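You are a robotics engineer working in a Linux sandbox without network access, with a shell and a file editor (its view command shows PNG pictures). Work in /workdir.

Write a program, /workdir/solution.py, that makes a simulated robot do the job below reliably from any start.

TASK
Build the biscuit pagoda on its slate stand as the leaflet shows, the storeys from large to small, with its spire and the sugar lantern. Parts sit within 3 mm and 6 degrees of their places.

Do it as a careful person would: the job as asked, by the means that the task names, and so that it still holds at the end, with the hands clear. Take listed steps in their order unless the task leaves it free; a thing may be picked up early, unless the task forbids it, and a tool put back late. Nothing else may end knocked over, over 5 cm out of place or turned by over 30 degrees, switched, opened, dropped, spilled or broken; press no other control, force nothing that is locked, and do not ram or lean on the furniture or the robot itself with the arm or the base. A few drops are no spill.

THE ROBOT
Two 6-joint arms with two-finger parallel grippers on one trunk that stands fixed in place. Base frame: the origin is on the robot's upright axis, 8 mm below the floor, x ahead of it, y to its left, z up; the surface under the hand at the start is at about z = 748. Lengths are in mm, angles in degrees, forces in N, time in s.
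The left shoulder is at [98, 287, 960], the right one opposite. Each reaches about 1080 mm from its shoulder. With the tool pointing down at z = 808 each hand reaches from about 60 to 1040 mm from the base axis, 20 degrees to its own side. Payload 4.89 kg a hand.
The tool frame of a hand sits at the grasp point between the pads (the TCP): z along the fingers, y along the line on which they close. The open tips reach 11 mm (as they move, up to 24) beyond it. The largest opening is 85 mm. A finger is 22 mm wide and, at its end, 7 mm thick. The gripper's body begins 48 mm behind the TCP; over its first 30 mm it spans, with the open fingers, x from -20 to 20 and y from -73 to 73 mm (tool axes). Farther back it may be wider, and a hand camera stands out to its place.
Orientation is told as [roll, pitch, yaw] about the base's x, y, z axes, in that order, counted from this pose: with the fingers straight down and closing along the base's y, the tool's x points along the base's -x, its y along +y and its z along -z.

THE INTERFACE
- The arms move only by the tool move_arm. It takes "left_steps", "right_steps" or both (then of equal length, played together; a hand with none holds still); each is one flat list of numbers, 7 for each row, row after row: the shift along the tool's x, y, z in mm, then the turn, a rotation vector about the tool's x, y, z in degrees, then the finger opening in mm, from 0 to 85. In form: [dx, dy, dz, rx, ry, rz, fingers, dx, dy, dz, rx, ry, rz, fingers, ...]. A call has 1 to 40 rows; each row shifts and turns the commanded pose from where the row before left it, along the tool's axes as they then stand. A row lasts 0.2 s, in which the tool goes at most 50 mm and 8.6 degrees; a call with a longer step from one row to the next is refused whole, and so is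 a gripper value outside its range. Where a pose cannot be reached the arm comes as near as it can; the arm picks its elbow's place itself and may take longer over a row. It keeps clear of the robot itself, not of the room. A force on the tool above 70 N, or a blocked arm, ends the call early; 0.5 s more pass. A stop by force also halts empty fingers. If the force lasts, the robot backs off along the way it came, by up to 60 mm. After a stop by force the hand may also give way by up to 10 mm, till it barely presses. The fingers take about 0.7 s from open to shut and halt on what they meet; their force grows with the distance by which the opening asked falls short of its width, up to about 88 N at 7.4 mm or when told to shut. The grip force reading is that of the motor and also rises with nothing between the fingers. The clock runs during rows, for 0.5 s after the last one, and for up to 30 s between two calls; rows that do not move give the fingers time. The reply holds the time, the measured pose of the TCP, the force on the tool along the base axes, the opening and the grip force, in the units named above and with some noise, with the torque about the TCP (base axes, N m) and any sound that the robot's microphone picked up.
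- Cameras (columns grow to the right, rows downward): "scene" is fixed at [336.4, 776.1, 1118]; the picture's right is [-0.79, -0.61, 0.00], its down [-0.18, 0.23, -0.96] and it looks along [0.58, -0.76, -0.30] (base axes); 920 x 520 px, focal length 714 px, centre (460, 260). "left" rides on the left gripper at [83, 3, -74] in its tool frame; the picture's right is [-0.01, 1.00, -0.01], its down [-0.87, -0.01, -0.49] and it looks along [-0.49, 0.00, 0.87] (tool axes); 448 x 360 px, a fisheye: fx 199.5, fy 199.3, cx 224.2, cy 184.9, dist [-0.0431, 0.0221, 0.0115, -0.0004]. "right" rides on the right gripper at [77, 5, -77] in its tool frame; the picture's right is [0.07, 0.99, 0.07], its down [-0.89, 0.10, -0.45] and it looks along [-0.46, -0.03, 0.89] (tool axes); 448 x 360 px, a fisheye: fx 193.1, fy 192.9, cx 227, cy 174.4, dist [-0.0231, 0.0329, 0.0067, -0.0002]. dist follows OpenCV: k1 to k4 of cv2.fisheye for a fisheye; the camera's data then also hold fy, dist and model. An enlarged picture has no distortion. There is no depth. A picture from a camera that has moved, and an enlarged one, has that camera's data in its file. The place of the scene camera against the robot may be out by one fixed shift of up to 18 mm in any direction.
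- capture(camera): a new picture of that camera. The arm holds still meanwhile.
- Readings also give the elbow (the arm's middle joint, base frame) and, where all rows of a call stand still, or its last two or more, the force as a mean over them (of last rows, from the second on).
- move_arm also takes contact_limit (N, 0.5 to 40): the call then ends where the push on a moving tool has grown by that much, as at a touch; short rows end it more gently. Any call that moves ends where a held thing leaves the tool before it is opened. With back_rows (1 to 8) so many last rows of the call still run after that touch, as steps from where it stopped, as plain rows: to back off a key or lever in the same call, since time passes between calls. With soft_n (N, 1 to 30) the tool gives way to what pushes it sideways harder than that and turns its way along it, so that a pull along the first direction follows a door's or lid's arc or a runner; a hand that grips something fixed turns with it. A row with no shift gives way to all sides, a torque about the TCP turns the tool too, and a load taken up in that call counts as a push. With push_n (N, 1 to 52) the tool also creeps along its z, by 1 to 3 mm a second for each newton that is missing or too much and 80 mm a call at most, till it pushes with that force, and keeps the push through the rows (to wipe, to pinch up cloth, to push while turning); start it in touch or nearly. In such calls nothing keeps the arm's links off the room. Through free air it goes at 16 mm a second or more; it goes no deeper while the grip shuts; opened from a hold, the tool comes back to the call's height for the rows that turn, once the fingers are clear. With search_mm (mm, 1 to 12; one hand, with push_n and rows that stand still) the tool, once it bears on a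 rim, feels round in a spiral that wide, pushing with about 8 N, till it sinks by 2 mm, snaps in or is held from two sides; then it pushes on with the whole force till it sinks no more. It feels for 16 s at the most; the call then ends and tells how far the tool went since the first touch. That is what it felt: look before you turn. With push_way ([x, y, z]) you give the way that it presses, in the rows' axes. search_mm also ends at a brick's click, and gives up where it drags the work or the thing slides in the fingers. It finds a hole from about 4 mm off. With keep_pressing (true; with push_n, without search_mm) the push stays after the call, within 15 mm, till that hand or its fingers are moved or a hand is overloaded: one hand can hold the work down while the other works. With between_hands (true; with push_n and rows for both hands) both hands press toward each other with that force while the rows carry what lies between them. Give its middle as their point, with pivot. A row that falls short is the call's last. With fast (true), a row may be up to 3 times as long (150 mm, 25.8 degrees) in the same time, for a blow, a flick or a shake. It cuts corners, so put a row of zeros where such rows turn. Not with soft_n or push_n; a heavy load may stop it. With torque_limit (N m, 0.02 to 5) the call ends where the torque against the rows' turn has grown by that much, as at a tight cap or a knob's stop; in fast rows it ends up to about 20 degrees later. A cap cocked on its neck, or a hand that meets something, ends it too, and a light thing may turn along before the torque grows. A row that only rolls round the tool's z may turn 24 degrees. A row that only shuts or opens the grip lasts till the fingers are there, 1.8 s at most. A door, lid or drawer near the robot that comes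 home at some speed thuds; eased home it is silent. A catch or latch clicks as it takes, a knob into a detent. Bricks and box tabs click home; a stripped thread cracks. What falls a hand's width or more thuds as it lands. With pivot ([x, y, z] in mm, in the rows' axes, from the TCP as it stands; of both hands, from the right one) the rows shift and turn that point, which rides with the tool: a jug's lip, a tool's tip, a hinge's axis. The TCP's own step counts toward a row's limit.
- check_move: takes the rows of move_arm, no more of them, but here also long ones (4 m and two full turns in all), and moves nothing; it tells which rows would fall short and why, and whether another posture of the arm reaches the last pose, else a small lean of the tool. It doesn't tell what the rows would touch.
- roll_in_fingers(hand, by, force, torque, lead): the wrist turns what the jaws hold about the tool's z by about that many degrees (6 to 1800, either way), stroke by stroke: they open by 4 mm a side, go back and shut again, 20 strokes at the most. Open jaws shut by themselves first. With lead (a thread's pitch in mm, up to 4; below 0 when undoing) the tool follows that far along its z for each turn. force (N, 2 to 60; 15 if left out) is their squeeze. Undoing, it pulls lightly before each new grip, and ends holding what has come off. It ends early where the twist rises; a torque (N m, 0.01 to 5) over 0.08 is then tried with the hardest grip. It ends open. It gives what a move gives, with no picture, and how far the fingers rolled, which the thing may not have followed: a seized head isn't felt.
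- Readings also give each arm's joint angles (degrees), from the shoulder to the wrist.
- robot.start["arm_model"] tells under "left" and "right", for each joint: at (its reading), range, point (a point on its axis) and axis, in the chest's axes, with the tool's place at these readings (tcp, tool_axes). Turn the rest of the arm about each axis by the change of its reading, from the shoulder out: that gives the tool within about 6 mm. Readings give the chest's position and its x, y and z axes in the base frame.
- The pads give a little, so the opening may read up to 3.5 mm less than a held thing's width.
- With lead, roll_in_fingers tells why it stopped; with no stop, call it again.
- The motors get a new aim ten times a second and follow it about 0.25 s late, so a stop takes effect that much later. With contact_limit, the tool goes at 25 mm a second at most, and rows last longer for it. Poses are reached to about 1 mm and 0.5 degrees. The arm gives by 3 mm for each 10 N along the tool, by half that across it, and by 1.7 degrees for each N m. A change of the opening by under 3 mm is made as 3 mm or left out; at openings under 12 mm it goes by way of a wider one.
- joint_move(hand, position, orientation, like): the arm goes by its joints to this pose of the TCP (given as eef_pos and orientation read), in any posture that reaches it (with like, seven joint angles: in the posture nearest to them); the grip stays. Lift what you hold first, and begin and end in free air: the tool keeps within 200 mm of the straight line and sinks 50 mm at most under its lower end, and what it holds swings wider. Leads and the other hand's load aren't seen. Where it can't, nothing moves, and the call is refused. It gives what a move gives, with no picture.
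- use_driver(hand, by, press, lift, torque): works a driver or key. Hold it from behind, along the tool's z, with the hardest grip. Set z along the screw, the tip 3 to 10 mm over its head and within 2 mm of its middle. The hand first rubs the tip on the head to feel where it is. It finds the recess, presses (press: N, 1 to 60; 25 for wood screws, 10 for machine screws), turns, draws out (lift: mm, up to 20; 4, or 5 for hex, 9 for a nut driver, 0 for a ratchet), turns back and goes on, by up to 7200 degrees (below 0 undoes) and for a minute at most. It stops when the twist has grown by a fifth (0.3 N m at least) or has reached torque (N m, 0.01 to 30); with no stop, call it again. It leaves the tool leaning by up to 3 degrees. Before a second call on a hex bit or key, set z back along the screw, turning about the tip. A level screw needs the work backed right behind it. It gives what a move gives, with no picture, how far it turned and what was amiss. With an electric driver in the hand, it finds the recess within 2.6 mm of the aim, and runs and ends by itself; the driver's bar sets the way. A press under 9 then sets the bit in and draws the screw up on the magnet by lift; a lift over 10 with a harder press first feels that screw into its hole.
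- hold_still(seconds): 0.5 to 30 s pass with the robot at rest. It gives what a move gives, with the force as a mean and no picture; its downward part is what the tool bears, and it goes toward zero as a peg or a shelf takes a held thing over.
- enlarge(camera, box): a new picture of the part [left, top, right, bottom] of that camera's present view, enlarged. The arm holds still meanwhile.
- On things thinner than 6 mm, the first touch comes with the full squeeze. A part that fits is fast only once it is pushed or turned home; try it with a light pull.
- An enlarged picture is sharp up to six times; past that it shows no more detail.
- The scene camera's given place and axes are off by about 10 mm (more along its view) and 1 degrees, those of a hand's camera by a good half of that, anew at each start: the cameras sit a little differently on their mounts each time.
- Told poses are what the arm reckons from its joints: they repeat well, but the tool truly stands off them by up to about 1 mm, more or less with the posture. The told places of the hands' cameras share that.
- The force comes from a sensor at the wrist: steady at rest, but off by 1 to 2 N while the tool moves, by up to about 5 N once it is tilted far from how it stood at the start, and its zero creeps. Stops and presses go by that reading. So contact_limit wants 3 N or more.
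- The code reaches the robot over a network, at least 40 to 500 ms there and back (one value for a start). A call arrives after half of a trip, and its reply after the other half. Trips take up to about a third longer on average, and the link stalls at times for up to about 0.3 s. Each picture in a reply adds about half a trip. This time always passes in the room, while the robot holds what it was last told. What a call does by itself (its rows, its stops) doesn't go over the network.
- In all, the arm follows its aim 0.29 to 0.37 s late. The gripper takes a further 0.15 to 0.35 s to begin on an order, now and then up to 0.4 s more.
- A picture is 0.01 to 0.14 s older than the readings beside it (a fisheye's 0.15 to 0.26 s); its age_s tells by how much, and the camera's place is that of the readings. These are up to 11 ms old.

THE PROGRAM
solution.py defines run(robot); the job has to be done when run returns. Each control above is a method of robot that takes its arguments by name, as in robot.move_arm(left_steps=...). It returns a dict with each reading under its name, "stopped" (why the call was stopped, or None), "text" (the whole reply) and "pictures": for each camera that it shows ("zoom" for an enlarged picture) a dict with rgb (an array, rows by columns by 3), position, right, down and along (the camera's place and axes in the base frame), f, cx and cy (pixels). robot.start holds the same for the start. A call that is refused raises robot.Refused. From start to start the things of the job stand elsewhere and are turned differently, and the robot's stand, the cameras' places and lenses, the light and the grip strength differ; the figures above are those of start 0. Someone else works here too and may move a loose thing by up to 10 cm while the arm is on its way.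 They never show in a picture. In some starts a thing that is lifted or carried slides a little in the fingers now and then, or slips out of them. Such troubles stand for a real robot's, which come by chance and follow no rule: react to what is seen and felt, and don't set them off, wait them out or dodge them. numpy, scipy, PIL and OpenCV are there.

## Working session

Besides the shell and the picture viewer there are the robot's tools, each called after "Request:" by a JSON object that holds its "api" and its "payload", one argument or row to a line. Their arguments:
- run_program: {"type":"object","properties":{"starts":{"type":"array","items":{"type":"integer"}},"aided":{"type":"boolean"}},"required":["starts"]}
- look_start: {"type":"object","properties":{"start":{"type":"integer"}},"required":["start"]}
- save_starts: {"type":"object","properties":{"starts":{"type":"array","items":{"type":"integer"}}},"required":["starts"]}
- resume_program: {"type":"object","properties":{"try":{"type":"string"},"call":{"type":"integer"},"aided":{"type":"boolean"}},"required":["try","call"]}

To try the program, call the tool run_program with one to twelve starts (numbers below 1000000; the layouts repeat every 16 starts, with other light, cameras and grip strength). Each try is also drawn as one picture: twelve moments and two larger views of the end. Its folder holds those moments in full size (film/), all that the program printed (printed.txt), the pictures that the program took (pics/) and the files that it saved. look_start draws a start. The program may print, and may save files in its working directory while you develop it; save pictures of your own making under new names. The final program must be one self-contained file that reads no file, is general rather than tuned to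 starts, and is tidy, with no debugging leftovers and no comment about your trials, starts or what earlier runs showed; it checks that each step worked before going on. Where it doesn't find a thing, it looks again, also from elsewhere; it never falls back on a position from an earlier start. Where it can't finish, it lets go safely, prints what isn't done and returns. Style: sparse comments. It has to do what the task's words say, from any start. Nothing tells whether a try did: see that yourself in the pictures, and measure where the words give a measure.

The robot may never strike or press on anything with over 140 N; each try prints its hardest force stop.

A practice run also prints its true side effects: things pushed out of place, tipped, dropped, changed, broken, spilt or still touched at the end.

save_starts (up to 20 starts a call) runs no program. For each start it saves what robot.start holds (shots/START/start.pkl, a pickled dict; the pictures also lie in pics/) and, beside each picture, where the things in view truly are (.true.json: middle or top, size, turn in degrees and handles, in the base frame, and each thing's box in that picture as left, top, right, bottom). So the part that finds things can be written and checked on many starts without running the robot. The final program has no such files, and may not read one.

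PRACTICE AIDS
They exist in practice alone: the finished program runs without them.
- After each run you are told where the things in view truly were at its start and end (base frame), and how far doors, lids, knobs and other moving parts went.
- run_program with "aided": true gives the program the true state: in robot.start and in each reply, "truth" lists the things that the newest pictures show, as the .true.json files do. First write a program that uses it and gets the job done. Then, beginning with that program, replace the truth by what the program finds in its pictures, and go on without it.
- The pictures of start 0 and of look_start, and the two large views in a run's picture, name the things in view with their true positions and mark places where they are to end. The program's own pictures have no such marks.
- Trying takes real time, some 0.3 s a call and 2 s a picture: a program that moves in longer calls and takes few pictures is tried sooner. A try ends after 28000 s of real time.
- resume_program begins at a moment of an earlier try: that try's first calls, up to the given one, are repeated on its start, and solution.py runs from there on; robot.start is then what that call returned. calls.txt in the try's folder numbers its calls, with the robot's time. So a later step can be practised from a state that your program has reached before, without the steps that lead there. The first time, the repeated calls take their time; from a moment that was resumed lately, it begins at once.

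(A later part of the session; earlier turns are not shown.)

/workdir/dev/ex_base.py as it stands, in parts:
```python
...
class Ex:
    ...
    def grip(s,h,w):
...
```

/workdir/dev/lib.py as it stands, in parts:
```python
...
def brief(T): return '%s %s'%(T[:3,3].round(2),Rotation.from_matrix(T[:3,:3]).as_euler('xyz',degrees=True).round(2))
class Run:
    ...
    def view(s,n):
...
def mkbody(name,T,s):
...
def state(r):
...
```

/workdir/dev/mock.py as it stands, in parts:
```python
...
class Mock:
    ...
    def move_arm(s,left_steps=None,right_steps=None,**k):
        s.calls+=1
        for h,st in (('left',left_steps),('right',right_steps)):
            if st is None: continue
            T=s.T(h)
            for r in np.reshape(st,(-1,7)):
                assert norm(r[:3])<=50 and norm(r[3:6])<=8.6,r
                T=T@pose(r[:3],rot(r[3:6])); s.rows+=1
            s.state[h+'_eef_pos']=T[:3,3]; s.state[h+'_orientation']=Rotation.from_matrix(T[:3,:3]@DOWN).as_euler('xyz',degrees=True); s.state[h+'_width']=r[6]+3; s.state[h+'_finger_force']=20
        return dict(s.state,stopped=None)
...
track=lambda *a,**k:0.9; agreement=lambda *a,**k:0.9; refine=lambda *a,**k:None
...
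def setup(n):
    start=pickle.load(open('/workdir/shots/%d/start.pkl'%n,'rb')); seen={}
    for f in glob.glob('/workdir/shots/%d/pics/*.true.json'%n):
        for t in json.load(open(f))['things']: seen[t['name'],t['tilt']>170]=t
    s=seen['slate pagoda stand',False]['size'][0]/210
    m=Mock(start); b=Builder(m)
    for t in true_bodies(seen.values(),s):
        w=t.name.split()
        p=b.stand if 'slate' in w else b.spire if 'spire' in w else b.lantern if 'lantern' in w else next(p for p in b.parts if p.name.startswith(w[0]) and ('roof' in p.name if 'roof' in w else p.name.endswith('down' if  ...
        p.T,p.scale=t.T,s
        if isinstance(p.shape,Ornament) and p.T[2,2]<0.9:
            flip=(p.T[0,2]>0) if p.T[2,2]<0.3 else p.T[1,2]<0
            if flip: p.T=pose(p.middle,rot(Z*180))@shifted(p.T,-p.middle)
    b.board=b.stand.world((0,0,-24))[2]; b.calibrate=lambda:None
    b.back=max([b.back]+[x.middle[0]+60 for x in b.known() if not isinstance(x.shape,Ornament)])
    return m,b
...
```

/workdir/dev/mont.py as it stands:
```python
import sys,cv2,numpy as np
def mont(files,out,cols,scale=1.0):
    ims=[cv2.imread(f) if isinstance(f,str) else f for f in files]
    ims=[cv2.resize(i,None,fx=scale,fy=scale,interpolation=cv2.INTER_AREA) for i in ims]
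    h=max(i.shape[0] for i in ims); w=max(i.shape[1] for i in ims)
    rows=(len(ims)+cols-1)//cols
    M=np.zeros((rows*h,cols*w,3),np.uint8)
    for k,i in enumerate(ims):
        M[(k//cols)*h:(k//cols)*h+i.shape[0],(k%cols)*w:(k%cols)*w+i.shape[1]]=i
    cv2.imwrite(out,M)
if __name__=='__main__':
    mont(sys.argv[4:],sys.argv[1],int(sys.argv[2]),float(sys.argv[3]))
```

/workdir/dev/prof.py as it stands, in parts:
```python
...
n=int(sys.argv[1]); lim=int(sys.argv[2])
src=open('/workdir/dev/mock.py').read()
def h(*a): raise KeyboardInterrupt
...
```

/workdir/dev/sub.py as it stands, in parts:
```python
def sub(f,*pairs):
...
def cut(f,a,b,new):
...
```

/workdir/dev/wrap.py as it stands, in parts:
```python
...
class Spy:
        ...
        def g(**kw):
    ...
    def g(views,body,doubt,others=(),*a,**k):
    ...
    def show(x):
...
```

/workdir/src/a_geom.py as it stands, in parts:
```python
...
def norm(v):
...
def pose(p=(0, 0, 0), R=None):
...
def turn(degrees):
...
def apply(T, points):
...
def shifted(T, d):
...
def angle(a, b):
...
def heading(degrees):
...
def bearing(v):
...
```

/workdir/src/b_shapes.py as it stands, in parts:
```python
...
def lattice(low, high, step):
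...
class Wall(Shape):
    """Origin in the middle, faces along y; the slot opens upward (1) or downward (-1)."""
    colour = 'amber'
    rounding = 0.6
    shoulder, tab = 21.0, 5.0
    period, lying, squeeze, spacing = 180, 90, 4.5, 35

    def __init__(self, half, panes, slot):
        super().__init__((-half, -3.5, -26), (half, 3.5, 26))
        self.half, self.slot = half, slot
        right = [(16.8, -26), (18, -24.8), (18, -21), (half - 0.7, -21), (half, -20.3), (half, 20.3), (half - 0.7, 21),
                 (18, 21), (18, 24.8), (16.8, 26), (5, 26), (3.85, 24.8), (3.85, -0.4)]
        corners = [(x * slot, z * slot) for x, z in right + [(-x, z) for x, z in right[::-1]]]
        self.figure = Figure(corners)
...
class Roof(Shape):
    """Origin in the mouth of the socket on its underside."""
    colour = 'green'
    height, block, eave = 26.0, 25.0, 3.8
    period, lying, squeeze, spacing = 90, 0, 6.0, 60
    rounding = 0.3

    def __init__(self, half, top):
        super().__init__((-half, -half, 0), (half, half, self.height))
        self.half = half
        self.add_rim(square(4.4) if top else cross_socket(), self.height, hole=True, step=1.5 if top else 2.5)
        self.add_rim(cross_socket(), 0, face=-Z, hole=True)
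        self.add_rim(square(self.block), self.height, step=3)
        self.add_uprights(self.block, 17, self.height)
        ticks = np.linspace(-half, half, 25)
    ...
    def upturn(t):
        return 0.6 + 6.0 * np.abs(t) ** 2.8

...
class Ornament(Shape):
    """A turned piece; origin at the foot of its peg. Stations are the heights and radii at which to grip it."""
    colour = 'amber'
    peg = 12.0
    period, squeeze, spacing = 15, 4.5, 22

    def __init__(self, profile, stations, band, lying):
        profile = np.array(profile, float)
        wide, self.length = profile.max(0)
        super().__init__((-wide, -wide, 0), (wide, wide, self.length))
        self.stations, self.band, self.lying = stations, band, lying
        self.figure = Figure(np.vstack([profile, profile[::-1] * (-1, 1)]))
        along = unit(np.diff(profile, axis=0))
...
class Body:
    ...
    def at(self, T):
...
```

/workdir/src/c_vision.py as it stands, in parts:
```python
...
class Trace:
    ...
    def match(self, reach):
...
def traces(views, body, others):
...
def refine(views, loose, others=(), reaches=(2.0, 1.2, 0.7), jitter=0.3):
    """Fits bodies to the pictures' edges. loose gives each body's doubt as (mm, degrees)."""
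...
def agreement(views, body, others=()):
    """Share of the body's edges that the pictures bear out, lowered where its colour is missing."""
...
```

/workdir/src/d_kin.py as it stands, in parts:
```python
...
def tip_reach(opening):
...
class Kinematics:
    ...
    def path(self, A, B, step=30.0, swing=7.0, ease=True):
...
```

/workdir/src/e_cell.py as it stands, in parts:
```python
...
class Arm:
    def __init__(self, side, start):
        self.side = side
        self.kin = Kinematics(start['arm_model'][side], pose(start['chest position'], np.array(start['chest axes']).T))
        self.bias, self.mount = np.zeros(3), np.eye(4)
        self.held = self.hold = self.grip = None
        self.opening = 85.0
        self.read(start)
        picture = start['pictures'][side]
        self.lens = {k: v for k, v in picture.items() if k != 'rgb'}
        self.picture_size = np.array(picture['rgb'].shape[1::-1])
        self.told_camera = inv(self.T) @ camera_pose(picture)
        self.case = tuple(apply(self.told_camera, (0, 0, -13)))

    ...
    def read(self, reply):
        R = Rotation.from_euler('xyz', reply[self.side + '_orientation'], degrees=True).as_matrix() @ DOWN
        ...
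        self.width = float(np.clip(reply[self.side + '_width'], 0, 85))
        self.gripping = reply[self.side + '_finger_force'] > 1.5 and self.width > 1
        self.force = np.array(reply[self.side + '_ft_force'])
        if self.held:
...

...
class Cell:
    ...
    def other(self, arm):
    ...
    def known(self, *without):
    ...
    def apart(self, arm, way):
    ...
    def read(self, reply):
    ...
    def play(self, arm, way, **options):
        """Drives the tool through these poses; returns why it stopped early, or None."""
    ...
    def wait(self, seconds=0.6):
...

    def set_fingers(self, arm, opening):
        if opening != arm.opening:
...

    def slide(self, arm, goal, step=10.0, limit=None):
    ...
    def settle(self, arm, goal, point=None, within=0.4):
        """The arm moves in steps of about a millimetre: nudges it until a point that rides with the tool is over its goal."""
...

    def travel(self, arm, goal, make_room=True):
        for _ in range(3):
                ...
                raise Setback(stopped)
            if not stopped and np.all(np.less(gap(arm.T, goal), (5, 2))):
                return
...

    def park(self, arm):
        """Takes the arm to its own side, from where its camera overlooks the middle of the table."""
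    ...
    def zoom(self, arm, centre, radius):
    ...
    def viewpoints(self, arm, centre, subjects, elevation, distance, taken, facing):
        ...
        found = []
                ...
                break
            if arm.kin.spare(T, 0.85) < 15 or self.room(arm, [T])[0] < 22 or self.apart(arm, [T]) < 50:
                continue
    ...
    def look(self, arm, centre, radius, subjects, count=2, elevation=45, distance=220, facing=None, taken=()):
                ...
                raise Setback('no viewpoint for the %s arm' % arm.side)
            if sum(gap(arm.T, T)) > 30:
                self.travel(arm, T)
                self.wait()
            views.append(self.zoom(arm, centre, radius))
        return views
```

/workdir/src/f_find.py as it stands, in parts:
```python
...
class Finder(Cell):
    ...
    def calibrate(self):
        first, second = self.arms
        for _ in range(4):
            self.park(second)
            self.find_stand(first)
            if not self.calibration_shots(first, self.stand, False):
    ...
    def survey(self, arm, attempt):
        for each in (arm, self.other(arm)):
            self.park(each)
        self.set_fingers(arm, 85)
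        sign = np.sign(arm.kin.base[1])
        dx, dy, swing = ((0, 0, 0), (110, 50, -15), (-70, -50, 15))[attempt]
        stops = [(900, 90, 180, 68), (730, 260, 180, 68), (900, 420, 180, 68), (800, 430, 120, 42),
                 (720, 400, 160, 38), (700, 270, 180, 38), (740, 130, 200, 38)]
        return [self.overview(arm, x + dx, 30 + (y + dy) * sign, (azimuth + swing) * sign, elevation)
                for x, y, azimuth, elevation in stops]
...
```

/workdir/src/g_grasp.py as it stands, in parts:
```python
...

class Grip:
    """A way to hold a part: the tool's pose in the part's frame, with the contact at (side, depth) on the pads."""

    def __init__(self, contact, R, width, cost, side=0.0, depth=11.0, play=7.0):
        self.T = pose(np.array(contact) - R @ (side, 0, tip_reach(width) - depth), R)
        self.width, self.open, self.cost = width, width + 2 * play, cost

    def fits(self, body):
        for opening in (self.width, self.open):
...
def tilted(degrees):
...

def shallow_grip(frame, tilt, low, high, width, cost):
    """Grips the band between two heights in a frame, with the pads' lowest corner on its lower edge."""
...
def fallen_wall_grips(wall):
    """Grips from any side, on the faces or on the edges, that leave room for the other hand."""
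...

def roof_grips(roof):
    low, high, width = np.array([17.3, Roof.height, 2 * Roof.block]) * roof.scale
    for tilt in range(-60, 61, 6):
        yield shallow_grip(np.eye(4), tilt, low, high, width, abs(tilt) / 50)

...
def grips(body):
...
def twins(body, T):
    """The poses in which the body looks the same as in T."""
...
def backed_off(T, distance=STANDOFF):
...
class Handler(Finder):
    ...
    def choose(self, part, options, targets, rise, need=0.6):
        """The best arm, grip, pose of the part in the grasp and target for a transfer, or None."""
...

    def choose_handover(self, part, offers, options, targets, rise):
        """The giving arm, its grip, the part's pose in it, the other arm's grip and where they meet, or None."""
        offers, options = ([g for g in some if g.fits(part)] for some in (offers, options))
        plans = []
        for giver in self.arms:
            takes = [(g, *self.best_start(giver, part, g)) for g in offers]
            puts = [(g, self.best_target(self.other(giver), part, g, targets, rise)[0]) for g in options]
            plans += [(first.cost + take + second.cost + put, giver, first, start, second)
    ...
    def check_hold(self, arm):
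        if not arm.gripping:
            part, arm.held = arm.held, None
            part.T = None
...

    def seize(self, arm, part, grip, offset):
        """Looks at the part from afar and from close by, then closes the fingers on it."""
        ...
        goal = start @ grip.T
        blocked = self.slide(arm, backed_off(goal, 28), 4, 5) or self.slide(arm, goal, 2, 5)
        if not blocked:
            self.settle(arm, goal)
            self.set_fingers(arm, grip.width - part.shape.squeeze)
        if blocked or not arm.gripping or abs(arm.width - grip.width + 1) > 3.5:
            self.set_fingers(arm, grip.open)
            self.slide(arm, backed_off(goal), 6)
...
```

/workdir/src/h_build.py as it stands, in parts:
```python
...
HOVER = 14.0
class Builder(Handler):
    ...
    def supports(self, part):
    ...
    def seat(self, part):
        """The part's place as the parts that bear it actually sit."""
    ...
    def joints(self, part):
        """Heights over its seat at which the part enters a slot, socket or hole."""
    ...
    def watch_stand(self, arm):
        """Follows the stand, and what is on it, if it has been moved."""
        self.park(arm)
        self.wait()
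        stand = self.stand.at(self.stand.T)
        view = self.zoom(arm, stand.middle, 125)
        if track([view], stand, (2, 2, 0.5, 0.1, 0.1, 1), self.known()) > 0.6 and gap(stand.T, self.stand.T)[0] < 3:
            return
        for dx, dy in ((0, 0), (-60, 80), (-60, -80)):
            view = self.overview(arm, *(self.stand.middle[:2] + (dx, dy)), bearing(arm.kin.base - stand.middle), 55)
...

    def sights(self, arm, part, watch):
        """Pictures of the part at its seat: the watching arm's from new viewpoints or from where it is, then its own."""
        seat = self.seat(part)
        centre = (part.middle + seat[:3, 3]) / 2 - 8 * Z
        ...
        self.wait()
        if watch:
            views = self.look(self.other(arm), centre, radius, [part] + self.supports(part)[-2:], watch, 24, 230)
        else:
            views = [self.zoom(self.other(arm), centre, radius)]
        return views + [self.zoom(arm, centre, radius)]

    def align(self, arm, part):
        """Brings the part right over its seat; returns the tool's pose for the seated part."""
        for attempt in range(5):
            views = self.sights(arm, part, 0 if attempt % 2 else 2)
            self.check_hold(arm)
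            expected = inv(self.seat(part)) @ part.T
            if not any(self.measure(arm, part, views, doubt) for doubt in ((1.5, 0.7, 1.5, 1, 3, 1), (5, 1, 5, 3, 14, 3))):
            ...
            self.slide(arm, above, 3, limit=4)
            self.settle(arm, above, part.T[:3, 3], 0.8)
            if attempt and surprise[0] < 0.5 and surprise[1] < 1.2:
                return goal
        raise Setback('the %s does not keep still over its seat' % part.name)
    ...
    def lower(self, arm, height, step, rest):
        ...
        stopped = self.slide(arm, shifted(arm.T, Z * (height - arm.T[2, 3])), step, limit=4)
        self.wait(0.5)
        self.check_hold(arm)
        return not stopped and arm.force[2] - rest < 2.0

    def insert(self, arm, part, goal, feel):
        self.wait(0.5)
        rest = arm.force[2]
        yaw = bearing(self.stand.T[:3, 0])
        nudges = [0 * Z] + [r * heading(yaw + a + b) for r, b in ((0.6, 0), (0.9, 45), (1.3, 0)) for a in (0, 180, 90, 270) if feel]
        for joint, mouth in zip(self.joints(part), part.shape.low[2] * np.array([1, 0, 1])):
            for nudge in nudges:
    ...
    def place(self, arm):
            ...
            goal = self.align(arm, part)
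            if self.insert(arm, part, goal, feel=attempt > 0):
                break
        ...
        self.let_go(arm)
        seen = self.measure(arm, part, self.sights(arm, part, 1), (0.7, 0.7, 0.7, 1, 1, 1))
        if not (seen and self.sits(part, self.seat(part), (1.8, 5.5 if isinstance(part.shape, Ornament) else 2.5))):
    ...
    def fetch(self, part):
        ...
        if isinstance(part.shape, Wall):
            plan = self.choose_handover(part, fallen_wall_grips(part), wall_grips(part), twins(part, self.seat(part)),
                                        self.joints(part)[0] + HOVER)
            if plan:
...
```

View /tmp/a.png

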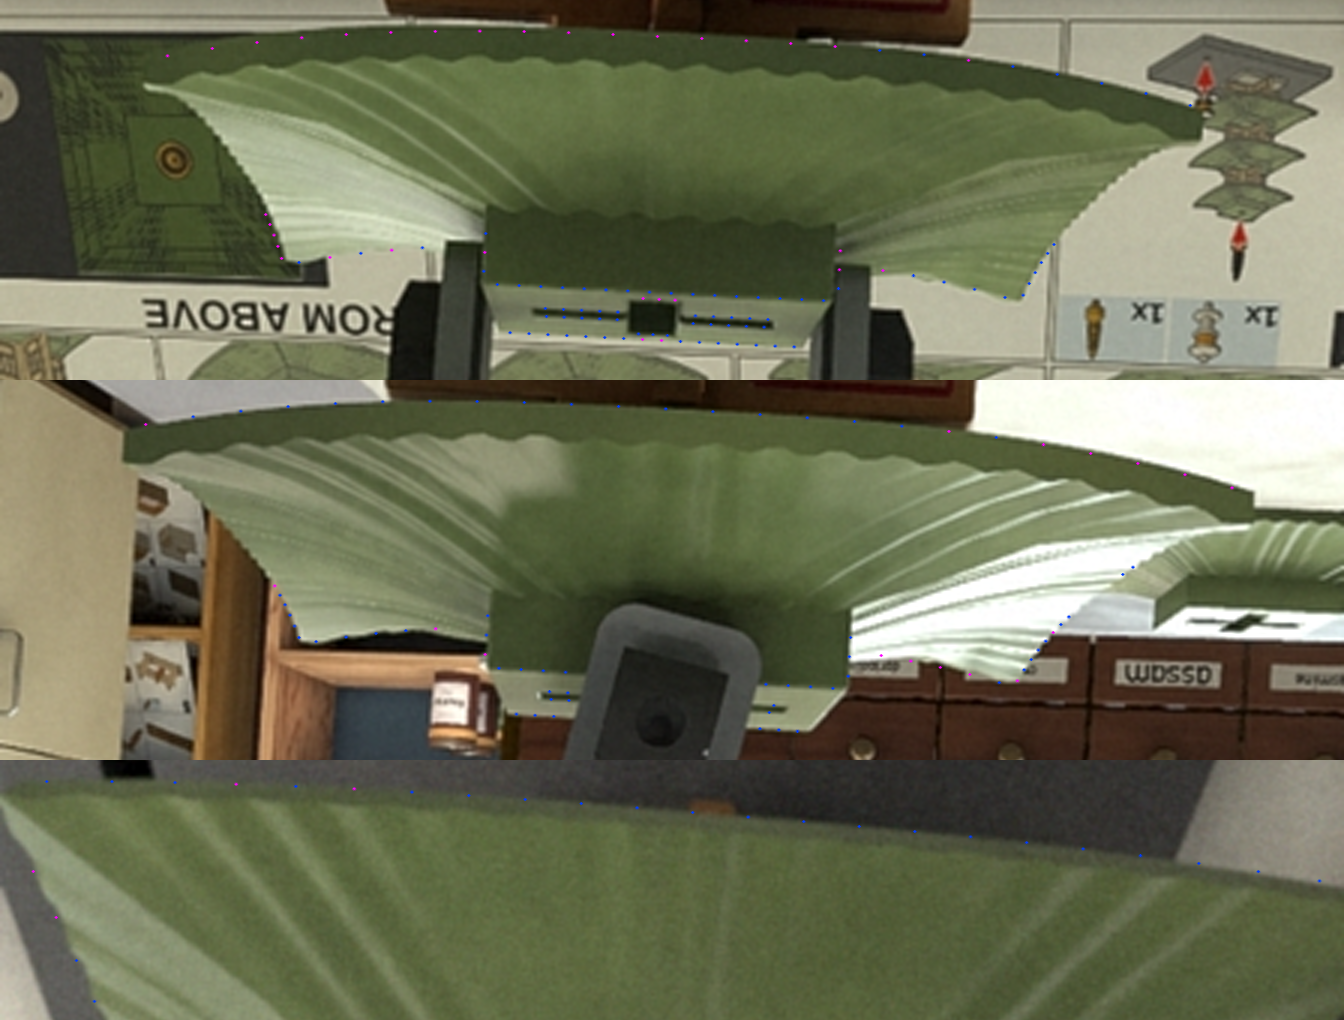

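```bash
cd /workdir && cat > dev/t9.py <<'E'
exec(open('/workdir/dev/lib.py').read())
D=[]
for d in sys.argv[1:]:
  r=Run(d); cnt={}
  for R in r.rec:
    if len(R['views'])<2 or 'roof' not in R['after'][0][0]: continue
    if R['kind']=='track' and R['doubt'][0]!=2: continue
    if R['kind']=='refine' and len(R['views'])<3: continue
    nm=R['after'][0][0]; cnt[nm]=cnt.get(nm,0)+1
    if cnt[nm]>4: continue
    D.append((nm,R['after'][0],[mkbody(*b) for b in R['others'] if b[0]!=nm and norm(b[1][:3,3]-R['after'][0][1][:3,3])<200],[r.view(c) for c in R['views']]))
print(len(D))
def cost(p,show=False):
    a,b,e,eave,h,blk,dh=p
    Roof.upturn=staticmethod(lambda t:a+b*np.abs(t)**e); Roof.eave=eave; Roof.height=h; Roof.block=blk; Roof.rounding=0
    sh={'large':Roof(66+dh,False),'middle':Roof(58+dh,False)}
    tot=[]
    for nm,(n,T,s),O,V in D:
        B=Body(n,sh[n.split()[0]],T,s); refine(V,{B:(3,3)},O,(1.6,1.0,0.7),0.4)
        o=np.concatenate([np.abs(t.match(1.2).offsets).min(1) for t in traces(V,B,O)])
        tot.append(np.mean(np.minimum(o,0.6)))
        if show: print(n,len(V),brief(B.T),'%.2f'%agreement(V,B,O))
    return np.mean(tot)
p=np.array([0.1,6.2,2.8,4.0,26,25,0.]); st=np.array([.3,.4,.25,.3,.4,.2,.25]); best=cost(p); print(best,cost([.6,6,2.8,3.8,26,25,0]))
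for it in range(4):
    for i in range(7):
        for s in (1,-1):
            q=p.copy(); q[i]+=s*st[i]; c=cost(q)
            if c<best: best,p=c,q; break
    if it: st*=0.7
    print(p,best,flush=True)
cost(p,True)
E
OMP_NUM_THREADS=1 timeout 500 python dev/t9.py 012_start10 009_start10
```

```text
11
0.20384826453904378 0.23241581983898774
[ 0.1   6.2   3.05  4.   26.   24.8   0.  ] 0.19711245540754527
[ 0.1   6.2   3.05  4.   26.   24.8   0.  ] 0.19711245540754527
[ 0.1   6.2   3.05  4.   26.   24.8   0.  ] 0.19711245540754527
[ 0.1   6.2   3.05  4.   26.   24.9   0.  ] 0.19669245515571898
large roof 2 [ 949.05 -196.05  753.92] [-0.19 -0.04 83.81] 0.86
large roof 3 [839.88  40.69 836.22] [ -0.46   0.06 -11.42] 0.85
large roof 3 [838.88  39.16 827.36] [ -0.04  -0.04 -11.7 ] 0.79
large roof 3 [837.97  40.84 827.5 ] [ -0.13   0.63 -11.41] 0.78
middle roof 2 [ 957.88 -350.72  754.05] [-0.13 -0.08 81.01] 0.91
middle roof 3 [840.35  40.36 903.25] [ -0.38   0.17 -11.34] 0.83
middle roof 3 [838.41  39.3  893.22] [  0.19  -0.04 -11.02] 0.83
large roof 2 [ 949.11 -195.98  753.77] [-0.17 -0.03 83.79] 0.84
large roof 3 [839.26  39.66 835.89] [ -0.47   0.21 -11.87] 0.84
large roof 3 [839.26  39.66 835.89] [ -0.47   0.21 -11.87] 0.84
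large roof 3 [839.67  39.48 837.23] [ -0.46   0.21 -11.94] 0.85
```

```bash
cd /workdir && grep -B6 "did not arrive" runs/012_start0/log.txt | head -8 | cut -c1-330; grep -B5 "no clear way" runs/012_start10/log.txt | head -6 | cut -c1-200
```

```text
[246 549]  mv l 1 4 [804.0, 185.5, 833.2] [0.3, 1.0, 78.5] F [0.2, -0.3, 0.3] w 2.1 3.6 83.3  
[247 550] > look right [804.75 184.78 798.33] 52.68 (large wall, slot up, slate stand) 2 24 230
[248 553]  mv r 10  [661.7, 121.4, 933.9] [0.5, -50.8, 24.0] F [-0.8, -0.9, 0.5] w 85.0 85.1 0.0  
[251 558]  mv r 11  [641.2, 241.8, 904.9] [1.2, -60.1, -20.7] F [-2.9, -0.7, 0.8] w 85.0 85.1 0.1  ["right hand out of reach, approached as far as the arm can: row 10 (row 10: the arm would meet the robot's body; short by 4.0 mm and 1.0 degrees)"]
[252 559]  mv r 4  [640.9, 242.1, 905.0] [0.7, -60.5, -20.2] F [-3.0, -0.3, 0.3] w 85.0 85.1 0.1  
[253 561]  mv r 4  [640.9, 242.1, 905.1] [0.7, -60.5, -20.2] F [-2.7, -0.4, 0.3] w 85.0 85.1 0.0  
[253 561] !! SETBACK in look the right arm did not arrive
[253 561] !! SETBACK in align the right arm did not arrive
[907 1597] STATE
[907 1597] > place left
[907 1597] > watch_stand right
[908 1601]  mv r 16  [575.4, -245.3, 1082.9] [0.3, -48.1, 54.5] F [0.9, 1.3, 0.2] w 62.8 63.2 0.1  
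[910 1602] R165 track slate stand [910] q 0.60 [837.88  40.59 776.55] [  -0.24    0.1  -101.67] moved 1.06 0.26
[910 1602] !! SETBACK in watch_stand no clear way for the right arm
```

```bash
cd /workdir
python - <<'E'
import sys; sys.path.insert(0,'dev')
from sub import *
sub('b_shapes.py',("height, block, eave = 26.0, 25.0, 3.8","height, block, eave = 26.0, 24.9, 4.0"),("    rounding = 0.3\n",""),
("return 0.6 + 6.0 * np.abs(t) ** 2.8","return 0.1 + 6.2 * np.abs(t) ** 3"),
("period, lying, squeeze, spacing = 180, 90, 4.5, 35","period, lying, pinch, spacing = 180, 90, 11.0, 35"),
("period, lying, squeeze, spacing = 90, 0, 6.0, 60","period, lying, pinch, spacing = 90, 0, 14.0, 60"),
("period, squeeze, spacing = 15, 4.5, 22","period, pinch, spacing = 15, 11.0, 22"))
sub('e_cell.py',("""        self.gripping = reply[self.side + '_finger_force'] > 1.5 and self.width > 1
""","""        self.pinch = reply[self.side + '_finger_force']
"""),("        self.opening = 85.0\n","        self.opening, self.stiffness = 85.0, None\n"),
("""            if sum(gap(arm.T, T)) > 30:
                self.travel(arm, T)
                self.wait()
""","""            if sum(gap(arm.T, T)) > 30:
                self.travel(arm, T, within=(150, 45))
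                self.wait()
"""),("def travel(self, arm, goal, make_room=True):","def travel(self, arm, goal, make_room=True, within=(5, 2)):"),
("np.less(gap(arm.T, goal), (5, 2))","np.less(gap(arm.T, goal), within)"),("self.apart(arm, [T]) < 50","self.apart(arm, [T]) < 65"))
cut('g_grasp.py',"class Grip:","    def fits",'''class Grip:
    """A way to hold a part: the tool's pose in the part's frame, with the contact at (side, depth) on the pads."""

    def __init__(self, contact, R, width, cost, side=0.0, depth=11.0, play=6.0, touch=None):
        self.T = pose(np.array(contact) - R @ (side, 0, tip_reach(width) - depth), R)
        self.width, self.open, self.cost, self.touch = width, min(width + 2 * play, 85.0), cost, touch

''')
cut('g_grasp.py',"def shallow_grip(","def roof_grips",'''def shallow_grip(frame, tilt, low, high, width, cost, touch=True):
    """Grips the band between two heights in a frame, with the pads' lowest corner on its lower edge or the ledge there."""
    pad = lattice((-11, 0, -36), (11, 0, 0), 1).reshape(-1, 3) @ tilted(tilt).T
    rise = low - pad[:, 2].min()
    across = pad[pad[:, 2] + rise < high, 0].mean()
    return Grip(apply(frame, (-across, 0, rise)), frame[:3, :3] @ tilted(tilt), width, cost, depth=0,
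                touch=-tilted(tilt)[2] if touch else None)


def wall_grips(wall):
    """Edgewise grips only: on a thing so thin the jaws can bite with their full force."""
    s, length = wall.scale, 2 * wall.shape.half * wall.scale
    endwise, flat = turn(90 * Z), [turn(90 * X), turn(-90 * X)]
    for tilt, frame in itertools.product(range(-90, 91, 10), (endwise, turn(180 * X) @ endwise)):
        yield shallow_grip(frame, tilt, Wall.shoulder * s + 1, 24.8 * s, 36 * s, 0.6 + abs(tilt) / 50)
    if length < 79:
        for tilt, z in itertools.product(range(-180, 180, 10), (10, -10)):
            yield Grip(Z * z, endwise[:3, :3] @ tilted(tilt), length, abs(tilt) / 100 + (z < 0) / 3)
        for tilt, face in itertools.product(range(-60, 61, 15), flat):
            yield shallow_grip(face @ endwise, tilt, -2.2, 3.3, length, 1.0)
    end = max(31, wall.shape.half - 2) * s
    for x, width in ((0, 52 * s), (-end, 42 * s), (end, 42 * s)):
        for tilt, face in itertools.product(range(-45, 46, 15), flat):
            yield shallow_grip(shifted(face, X * x), tilt, -2.2, 3.3, width, 1.0 + abs(tilt) / 60)


''')
sub('g_grasp.py',("shallow_grip(np.eye(4), tilt, low, high, width, abs(tilt) / 50)","shallow_grip(np.eye(4), tilt, low, high, width, abs(tilt) / 50, touch=False)"),
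("        if not arm.gripping:\n","        if arm.pinch < 1.5:\n"),
("""    def choose_handover(self, part, offers, options, targets, rise):""","""    def choose_handover(self, part, options, targets, rise):"""),
("""        offers, options = ([g for g in some if g.fits(part)] for some in (offers, options))
""","""        options = [g for g in options if g.fits(part)]
"""),("for g in offers]","for g in options]"),
("""        blocked = self.slide(arm, backed_off(goal, 28), 4, 5) or self.slide(arm, goal, 2, 5)
        if not blocked:
            self.settle(arm, goal)
            self.set_fingers(arm, grip.width - part.shape.squeeze)
        if blocked or not arm.gripping or abs(arm.width - grip.width + 1) > 3.5:
""","""        blocked = self.slide(arm, backed_off(goal, 28), 4, 5) or self.slide(arm, goal, 2, 5)
        if blocked or not self.close_on(arm, grip, goal, part.shape.pinch):
"""),
("""    def seize(self""","""    def close_on(self, arm, grip, goal, force):
        \"\"\"Closes the fingers with about this force; they land a little off the opening asked, so it may take a few goes.\"\"\"
        self.settle(arm, goal)
        if grip.touch is not None:
            rest = self.weigh(arm)
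            self.set_fingers(arm, grip.width + 4)
            for _ in range(6):
                if (rest - arm.force) @ arm.T[:3, :3] @ grip.touch > 0.8:
                    break
                self.play(arm, [arm.T @ pose(0.6 * grip.touch)] * 4)
        aim = grip.width - 0.9 * force / arm.stiffness
        for attempt in range(6):
            self.set_fingers(arm, aim)
            if abs(arm.pinch - force) < (0.3 + 0.05 * attempt) * force:
                return abs(arm.width - grip.width) < 2.5
            if abs(arm.width - grip.width) > 4:
                break
            aim -= 0.6 * (force - arm.pinch) / arm.stiffness
            self.set_fingers(arm, grip.width + 4)
        return False

    def seize(self"""))
sub('e_cell.py',("""    def set_fingers(self""","""    def weigh(self, arm):
        self.wait(0.5)
        return arm.force

    def gauge_fingers(self, arm):
        \"\"\"Finds the grip force for each millimetre of squeeze, from the force of the empty, shut jaws.\"\"\"
        self.set_fingers(arm, 0)
        self.wait()
        arm.stiffness = max(0.09 * arm.pinch, 1.5)
        self.set_fingers(arm, 85)

    def set_fingers(self"""))
sub('f_find.py',("""        first, second = self.arms
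""","""        first, second = self.arms
        for arm in self.arms:
            self.gauge_fingers(arm)
"""))
sub('h_build.py',("""self.choose_handover(part, fallen_wall_grips(part), wall_grips(part), twins(part, self.seat(part)),
                                        self.joints(part)[0] + HOVER)""","""self.choose_handover(part, grips(part), twins(part, self.seat(part)), self.joints(part)[0] + HOVER)"""),
("""        self.wait(0.5)
        self.check_hold(arm)
        return not stopped and arm.force[2] - rest < 2.0
""","""        push = self.weigh(arm)[2] - rest
        self.check_hold(arm)
        return not stopped and push < 2.0
"""),("""    def insert(self, arm, part, goal, feel):
        self.wait(0.5)
        rest = arm.force[2]
        yaw = bearing(self.stand.T[:3, 0])
        nudges = [0 * Z] + [r * heading(yaw + a + b) for r, b in ((0.6, 0), (0.9, 45), (1.3, 0)) for a in (0, 180, 90, 270) if feel]
""","""    def insert(self, arm, part, goal, rings):
        \"\"\"Lowers the part joint by joint, feeling around on so many rings where it bears on a rim.\"\"\"
        rest = self.weigh(arm)[2]
        yaw = bearing(self.stand.T[:3, 0])
        nudges = [0 * Z] + [r * heading(yaw + a + b) for r, b in ((0.7, 0), (1.0, 45), (1.4, 0))[:rings] for a in (0, 180, 90, 270)]
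"""),("self.insert(arm, part, goal, feel=attempt > 0)","self.insert(arm, part, goal, attempt + 1)"),
("self.sights(arm, part, 1), (0.7","self.sights(arm, part, 2), (0.7"),
("""        for attempt in range(5):
            views = self.sights(arm, part, 0 if attempt % 2 else 2)
""","""        for attempt in range(5):
            close = part.T[2, 3] - self.seat(part)[2, 3] < self.joints(part)[0] + 7
            views = self.sights(arm, part, 3 if close else 1 + (attempt > 0))
"""),
("""            self.settle(arm, above, part.T[:3, 3], 0.8)
            if attempt and surprise[0] < 0.5 and surprise[1] < 1.2:
""","""            if close and surprise[0] < 2 and surprise[1] < 3:
"""),
("""    def sights(self, arm, part, watch):
        \"\"\"Pictures of the part at its seat: the watching arm's from new viewpoints or from where it is, then its own.\"\"\"
""","""    def sights(self, arm, part, count):
        \"\"\"Pictures of the part at its seat: some from the other arm, then one from its own.\"\"\"
"""),("""        if watch:
            views = self.look(self.other(arm), centre, radius, [part] + self.supports(part)[-2:], watch, 24, 230)
        else:
            views = [self.zoom(self.other(arm), centre, radius)]
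""","""        views = self.look(self.other(arm), centre, radius, [part] + self.supports(part)[-2:], count, 24, 230)
"""),
("""        self.park(arm)
        self.wait()
        stand = self.stand.at(self.stand.T)
        view = self.zoom(arm, stand.middle, 125)
        if track([view], stand, (2, 2, 0.5, 0.1, 0.1, 1), self.known()) > 0.6 and gap(stand.T, self.stand.T)[0] < 3:
            return
""","""        for each in (arm, self.other(arm)):
            self.park(each)
            self.wait()
            stand = self.stand.at(self.stand.T)
            view = self.zoom(arm, stand.middle, 125)
            if track([view], stand, (2, 2, 0.5, 0.1, 0.1, 1), self.known()) > 0.55 and gap(stand.T, self.stand.T)[0] < 3:
                return
"""))
sub('/workdir/dev/mock.py',("s.state[h+'_width']=r[6]+3; s.state[h+'_finger_force']=20","s.state[h+'_width']=r[6]+1; s.state[h+'_finger_force']=12 if r[6] else 70"),
("b.calibrate=lambda:None","b.calibrate=lambda:[b.gauge_fingers(a) for a in b.arms]"))
E
cat src/*.py dev/wrap.py dev/run_full.py > solution.py && python -c "import solution"
cat > /tmp/t.py <<'E'
exec(open('/workdir/dev/mock.py').read().split("if __name__")[0])
for n in map(int,sys.argv[1:]):
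    m,b=setup(n); out=[]
    if any(p.T is None for p in b.parts): print(n,'no truth for',[p.name for p in b.parts if p.T is None]); continue
    for part in b.parts:
        t=time.time(); p=b.choose(part,grips(part),twins(part,b.seat(part)),b.joints(part)[0]+HOVER); nm=''.join(w[0] for w in part.name.split() if w!='slot')
        out.append('%s:%s'%(nm,'NONE' if not p else '%s%d/%d%s%s'%(p[0].side[0].upper(),angle((p[2]@p[1].T)[:3,2],-Z),angle((p[3]@p[1].T)[:3,2],-Z),'t'*(p[1].touch is not None),'*%d'%round(angle(p[2][:3,2],part.T[:3,2])) if angle(p[2][:3,2],part.T[:3,2])>1 else ''))+('(%ds)'%(time.time()-t) if time.time()-t>5 else ''))
        part.T=b.seat(part); b.placed.append(part)
    print(n,*out,flush=True)
E
(OMP_NUM_THREADS=1 python /tmp/t.py 0 1 2 3 4 5 6 7 > /tmp/o1 2>&1 &); OMP_NUM_THREADS=1 python /tmp/t.py 8 9 10 11 12 13 14 15 30 >/tmp/o2 2>&1; sleep 5; cat /tmp/o1 /tmp/o2
```

```text
0 lwu:L0/0t lwd:L0/0t lr:L24/24 mwu:L0/0 mwd:L0/0 mr:R29/30 swu:L0/0 swd:L0/0 sr:L0/0 sl:R14/15 s:L0/0
1 lwu:L0/0t lwd:L10/9t lr:R6/6 mwu:L0/0 mwd:L0/0 mr:R6/6 swu:L0/0 swd:L0/0 sr:L0/0 sl:L45/45(7s) s:R29/29
2 lwu:L0/0t lwd:L10/10t lr:R29/29 mwu:L29/29 mwd:L10/10 mr:R29/29 swu:L29/29 swd:L10/10 sr:L18/18 sl:NONE(7s) s:NONE
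3 lwu:L0/0t lwd:L0/0t lr:L18/18 mwu:L0/0 mwd:L0/0 mr:R36/36 swu:L0/0 swd:L0/0 sr:L0/0 sl:R14/14 s:L29/29(7s)
4 lwu:L0/0t lwd:L9/10t lr:R18/18 mwu:L9/10 mwd:L9/10 mr:R18/18 swu:L9/10 swd:L20/20 sr:L12/12 sl:L29/30 s:R29/30
5 lwu:L0/0t lwd:L0/0t lr:R12/12 mwu:L0/0 mwd:L0/0 mr:R12/12 swu:L0/0 swd:L0/0 sr:L6/6 sl:R14/14 s:R15/15(6s)
8 lwu:L0/0t lwd:L10/10t lr:R0/0 mwu:L0/0 mwd:L0/0 mr:R0/0 swu:L10/10 swd:L0/0 sr:R0/0 sl:NONE(6s) s:L7/90
9 lwu:L0/0t lwd:L0/0t lr:R17/18 mwu:L0/0 mwd:L0/0 mr:R18/18 swu:L0/0 swd:L0/0 sr:L6/6 sl:R15/14 s:R29/29(6s)
10 lwu:L0/0t lwd:L10/10t lr:R11/12 mwu:L0/0 mwd:L0/0 mr:R12/12 swu:L10/10 swd:L20/20 sr:R18/18 sl:R15/14 s:R15/14(5s)
11 lwu:L9/9t lwd:L0/0t lr:R6/6 mwu:L0/0 mwd:L0/0 mr:R12/12 swu:L0/0 swd:L0/0 sr:L12/12 sl:R27/59 s:R14/15(5s)
12 lwu:L0/0t lwd:L0/0t lr:R18/18 mwu:L0/0 mwd:L0/0 mr:R18/18 swu:L0/0 swd:L0/0 sr:L0/0 sl:R29/29 s:L0/0
13 lwu:L10/9t lwd:L10/9t lr:R29/29 mwu:L20/20 mwd:L10/9 mr:R29/29 swu:L29/29 swd:L10/9 sr:L11/12 sl:R29/29 s:R29/29(8s)
14 lwu:L0/0t lwd:L0/0t lr:R6/6 mwu:L0/0 mwd:L0/0 mr:R0/0 swu:L0/0 swd:L0/0 sr:R0/0 sl:R27/59 s:R6/90
15 lwu:L0/0t lwd:L0/0t lr:L18/18 mwu:L0/0 mwd:L0/0 mr:R18/18 swu:L0/0 swd:L0/0 sr:L0/0 sl:R15/14 s:L0/0
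30 lwu:L0/0t lwd:L0/0t lr:R6/6 mwu:L0/0 mwd:L0/0 mr:R0/0 swu:L0/0 swd:L0/0 sr:R0/0 sl:NONE s:L6/90
```

Request:
{"api": "run_program", "payload": {
  "starts": [0,10,3],
  "aided": true
}}

```text
start 0: the program ran to its end; ended at 875 s after 413 calls; force stops 0; side effects: none; picture: runs/015_start0/film.png
truly, at the start (base frame, mm): slate pagoda stand middle [799.0, 161.0, 771.0], turned -105.0 degrees; large wall biscuit middle [745.0, 346.0, 793.0], turned 76.0 degrees; large chocolate roof middle [908.0, -77.0, 772.0], turned 176.0 degrees; large wall biscuit middle [950.0, 421.0, 793.0], turned 76.0 degrees; middle wall biscuit middle [863.0, 443.0, 793.0], turned 76.0 degrees; small wall biscuit middle [775.0, 465.0, 793.0], turned 76.0 degrees; middle chocolate roof middle [888.0, -216.0, 772.0], turned 169.0 degrees; small wall biscuit middle [833.0, 324.0, 793.0], turned 76.0 degrees; small chocolate roof middle [732.0, -56.0, 772.0], turned 36.0 degrees; middle wall biscuit middle [920.0, 302.0, 793.0], turned 76.0 degrees; gilded chocolate spire middle [652.0, -166.0, 785.0], turned 119.0 degrees; sugar lantern middle [821.0, -284.0, 791.0], turned -80.0 degrees; ornament holder middle [756.0, -200.0, 767.0], turned -90.0 degrees; biscuit holder middle [848.0, 383.0, 766.0], turned -104.0 degrees
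truly, at the end (base frame, mm): slate pagoda stand middle [799.0, 161.0, 771.0], turned -105.0 degrees; large wall biscuit middle [784.0, 310.0, 772.0], turned 86.0 degrees; large chocolate roof middle [908.0, -77.0, 772.0], turned 176.0 degrees; large wall biscuit middle [805.0, 184.0, 802.0], turned 75.0 degrees; middle wall biscuit middle [863.0, 443.0, 793.0], turned 76.0 degrees; small wall biscuit middle [775.0, 465.0, 793.0], turned 76.0 degrees; middle chocolate roof middle [888.0, -216.0, 772.0], turned 169.0 degrees; small wall biscuit middle [833.0, 324.0, 793.0], turned 76.0 degrees; small chocolate roof middle [732.0, -56.0, 772.0], turned 36.0 degrees; middle wall biscuit middle [920.0, 302.0, 793.0], turned 76.0 degrees; gilded chocolate spire middle [652.0, -166.0, 785.0], turned 119.0 degrees; sugar lantern middle [821.0, -284.0, 791.0], turned -80.0 degrees; ornament holder middle [756.0, -200.0, 767.0], turned -90.0 degrees; biscuit holder middle [848.0, 383.0, 766.0], turned -104.0 degrees
Setback: stopped in row 7 (left hand): the held thing left the tool; the commanded pose is now the measured one.
Setback: the large wall, slot down is not in the fingers.
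Setback: there is no way to grip the large wall, slot down.
Setback: there is no way to grip the large wall, slot down.
Setback: there is no way to grip the large wall, slot down.
Setback: there is no way to grip the large wall, slot down.
Setback: there is no way to grip the large wall, slot down.
Setback: there is no way to grip the large wall, slot down.
Not in place: large wall, slot down; large roof; middle wall, slot up; middle wall, slot down; middle roof; small wall, slot up; small wall, slot down; small roof; sugar lantern; spire.
calls 413 clock 875.1 cpu 134

start 10: the program ran to its end; ended at 1824 s after 979 calls; force stops 0; side effects: none; picture: runs/015_start10/film.png
truly, at the start (base frame, mm): slate pagoda stand middle [834.0, 17.0, 766.0], turned -102.0 degrees; large wall biscuit middle [973.0, 335.0, 788.0], turned -88.0 degrees; large chocolate roof middle [950.0, -196.0, 767.0], turned 84.0 degrees; large wall biscuit middle [792.0, 201.0, 788.0], turned -88.0 degrees; middle wall biscuit middle [885.0, 205.0, 788.0], turned -88.0 degrees; small wall biscuit middle [978.0, 208.0, 788.0], turned -88.0 degrees; middle chocolate roof middle [958.0, -351.0, 767.0], turned -9.0 degrees; small wall biscuit middle [880.0, 332.0, 788.0], turned -88.0 degrees; small chocolate roof middle [796.0, -176.0, 767.0], turned 157.0 degrees; middle wall biscuit middle [787.0, 328.0, 788.0], turned -88.0 degrees; gilded chocolate spire middle [743.0, -420.0, 793.0], turned -118.0 degrees; sugar lantern middle [723.0, -310.0, 787.0], turned -128.0 degrees; ornament holder middle [803.0, -332.0, 762.0], turned -90.0 degrees; white prep board middle [879.0, 5.0, 748.0], turned -90.0 degrees
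truly, at the end (base frame, mm): slate pagoda stand middle [834.0, 17.0, 766.0], turned -102.0 degrees; large wall biscuit middle [839.0, 41.0, 798.0], turned 168.0 degrees; large chocolate roof middle [838.0, 40.0, 831.0], turned 78.0 degrees; large wall biscuit middle [838.0, 41.0, 798.0], turned -102.0 degrees; middle wall biscuit middle [839.0, 40.0, 864.0], turned 167.0 degrees; small wall biscuit middle [838.0, 40.0, 931.0], turned -102.0 degrees; middle chocolate roof middle [839.0, 40.0, 897.0], turned -12.0 degrees; small wall biscuit middle [838.0, 40.0, 931.0], turned 168.0 degrees; small chocolate roof middle [838.0, 40.0, 964.0], turned 168.0 degrees; middle wall biscuit middle [839.0, 40.0, 864.0], turned -102.0 degrees; gilded chocolate spire middle [743.0, -420.0, 793.0], turned -118.0 degrees; sugar lantern middle [723.0, -311.0, 787.0], turned -130.0 degrees; ornament holder middle [803.0, -332.0, 762.0], turned -90.0 degrees
Setback: the fingers did not get hold of the sugar lantern.
Setback: the fingers did not get hold of the sugar lantern.
Setback: the fingers did not get hold of the sugar lantern.
Setback: the fingers did not get hold of the sugar lantern.
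Setback: the fingers did not get hold of the sugar lantern.
Setback: the fingers did not get hold of the sugar lantern.
Setback: the fingers did not get hold of the sugar lantern.
Setback: the fingers did not get hold of the sugar lantern.
Not in place: sugar lantern; spire.
calls 979 clock 1824.3 cpu 104

start 3: the program ran to its end; ended at 4664 s after 1659 calls; force stops 0; side effects: pagoda walla broken; picture: runs/015_start3/film.png
truly, at the start (base frame, mm): slate pagoda stand middle [812.0, 184.0, 760.0], turned -80.0 degrees; large wall biscuit middle [870.0, 567.0, 782.0], turned -61.0 degrees; large chocolate roof middle [925.0, -3.0, 761.0], turned -96.0 degrees; large wall biscuit middle [773.0, 370.0, 782.0], turned -61.0 degrees; middle wall biscuit middle [852.0, 414.0, 782.0], turned -61.0 degrees; small wall biscuit middle [931.0, 459.0, 782.0], turned -61.0 degrees; middle chocolate roof middle [924.0, -145.0, 761.0], turned 179.0 degrees; small wall biscuit middle [791.0, 523.0, 782.0], turned -61.0 degrees; small chocolate roof middle [774.0, 3.0, 761.0], turned 102.0 degrees; middle wall biscuit middle [712.0, 478.0, 782.0], turned -61.0 degrees; gilded chocolate spire middle [824.0, -201.0, 786.0], turned -76.0 degrees; sugar lantern middle [748.0, -198.0, 784.0], turned -40.0 degrees; ornament holder middle [772.0, -143.0, 757.0], turned 38.0 degrees; biscuit holder middle [822.0, 469.0, 755.0], turned 119.0 degrees; white prep board middle [835.0, 193.0, 743.0], turned -88.0 degrees
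truly, at the end (base frame, mm): slate pagoda stand middle [812.0, 184.0, 760.0], turned -80.0 degrees; large wall biscuit middle [870.0, 567.0, 782.0], turned -61.0 degrees; large chocolate roof middle [925.0, -3.0, 761.0], turned -96.0 degrees; large wall biscuit middle [771.0, 373.0, 782.0], turned -61.0 degrees; middle wall biscuit middle [852.0, 415.0, 782.0], turned -61.0 degrees; small wall biscuit middle [931.0, 459.0, 782.0], turned -61.0 degrees; middle chocolate roof middle [924.0, -145.0, 761.0], turned 179.0 degrees; small wall biscuit middle [791.0, 523.0, 782.0], turned -61.0 degrees; small chocolate roof middle [774.0, 3.0, 761.0], turned 102.0 degrees; middle wall biscuit middle [712.0, 478.0, 782.0], turned -61.0 degrees; gilded chocolate spire middle [824.0, -201.0, 786.0], turned -76.0 degrees; sugar lantern middle [748.0, -198.0, 784.0], turned -40.0 degrees; ornament holder middle [772.0, -143.0, 757.0], turned 38.0 degrees; biscuit holder middle [822.0, 469.0, 755.0], turned 119.0 degrees
Setback: the fingers did not get hold of the large wall, slot up.
Setback: the large wall, slot up is no longer where it was.
Setback: the fingers did not get hold of the large wall, slot up.
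Setback: the fingers did not get hold of the large wall, slot up.
Setback: the large wall, slot up is no longer where it was.
Setback: the large wall, slot up is not to be found.
Setback: the large wall, slot up is no longer where it was.
Setback: the large wall, slot up is not to be found.
Not in place: large wall, slot up; large wall, slot down; large roof; middle wall, slot up; middle wall, slot down; middle roof; small wall, slot up; small wall, slot down; small roof; sugar lantern; spire.
calls 1659 clock 4663.6 cpu 1700
```

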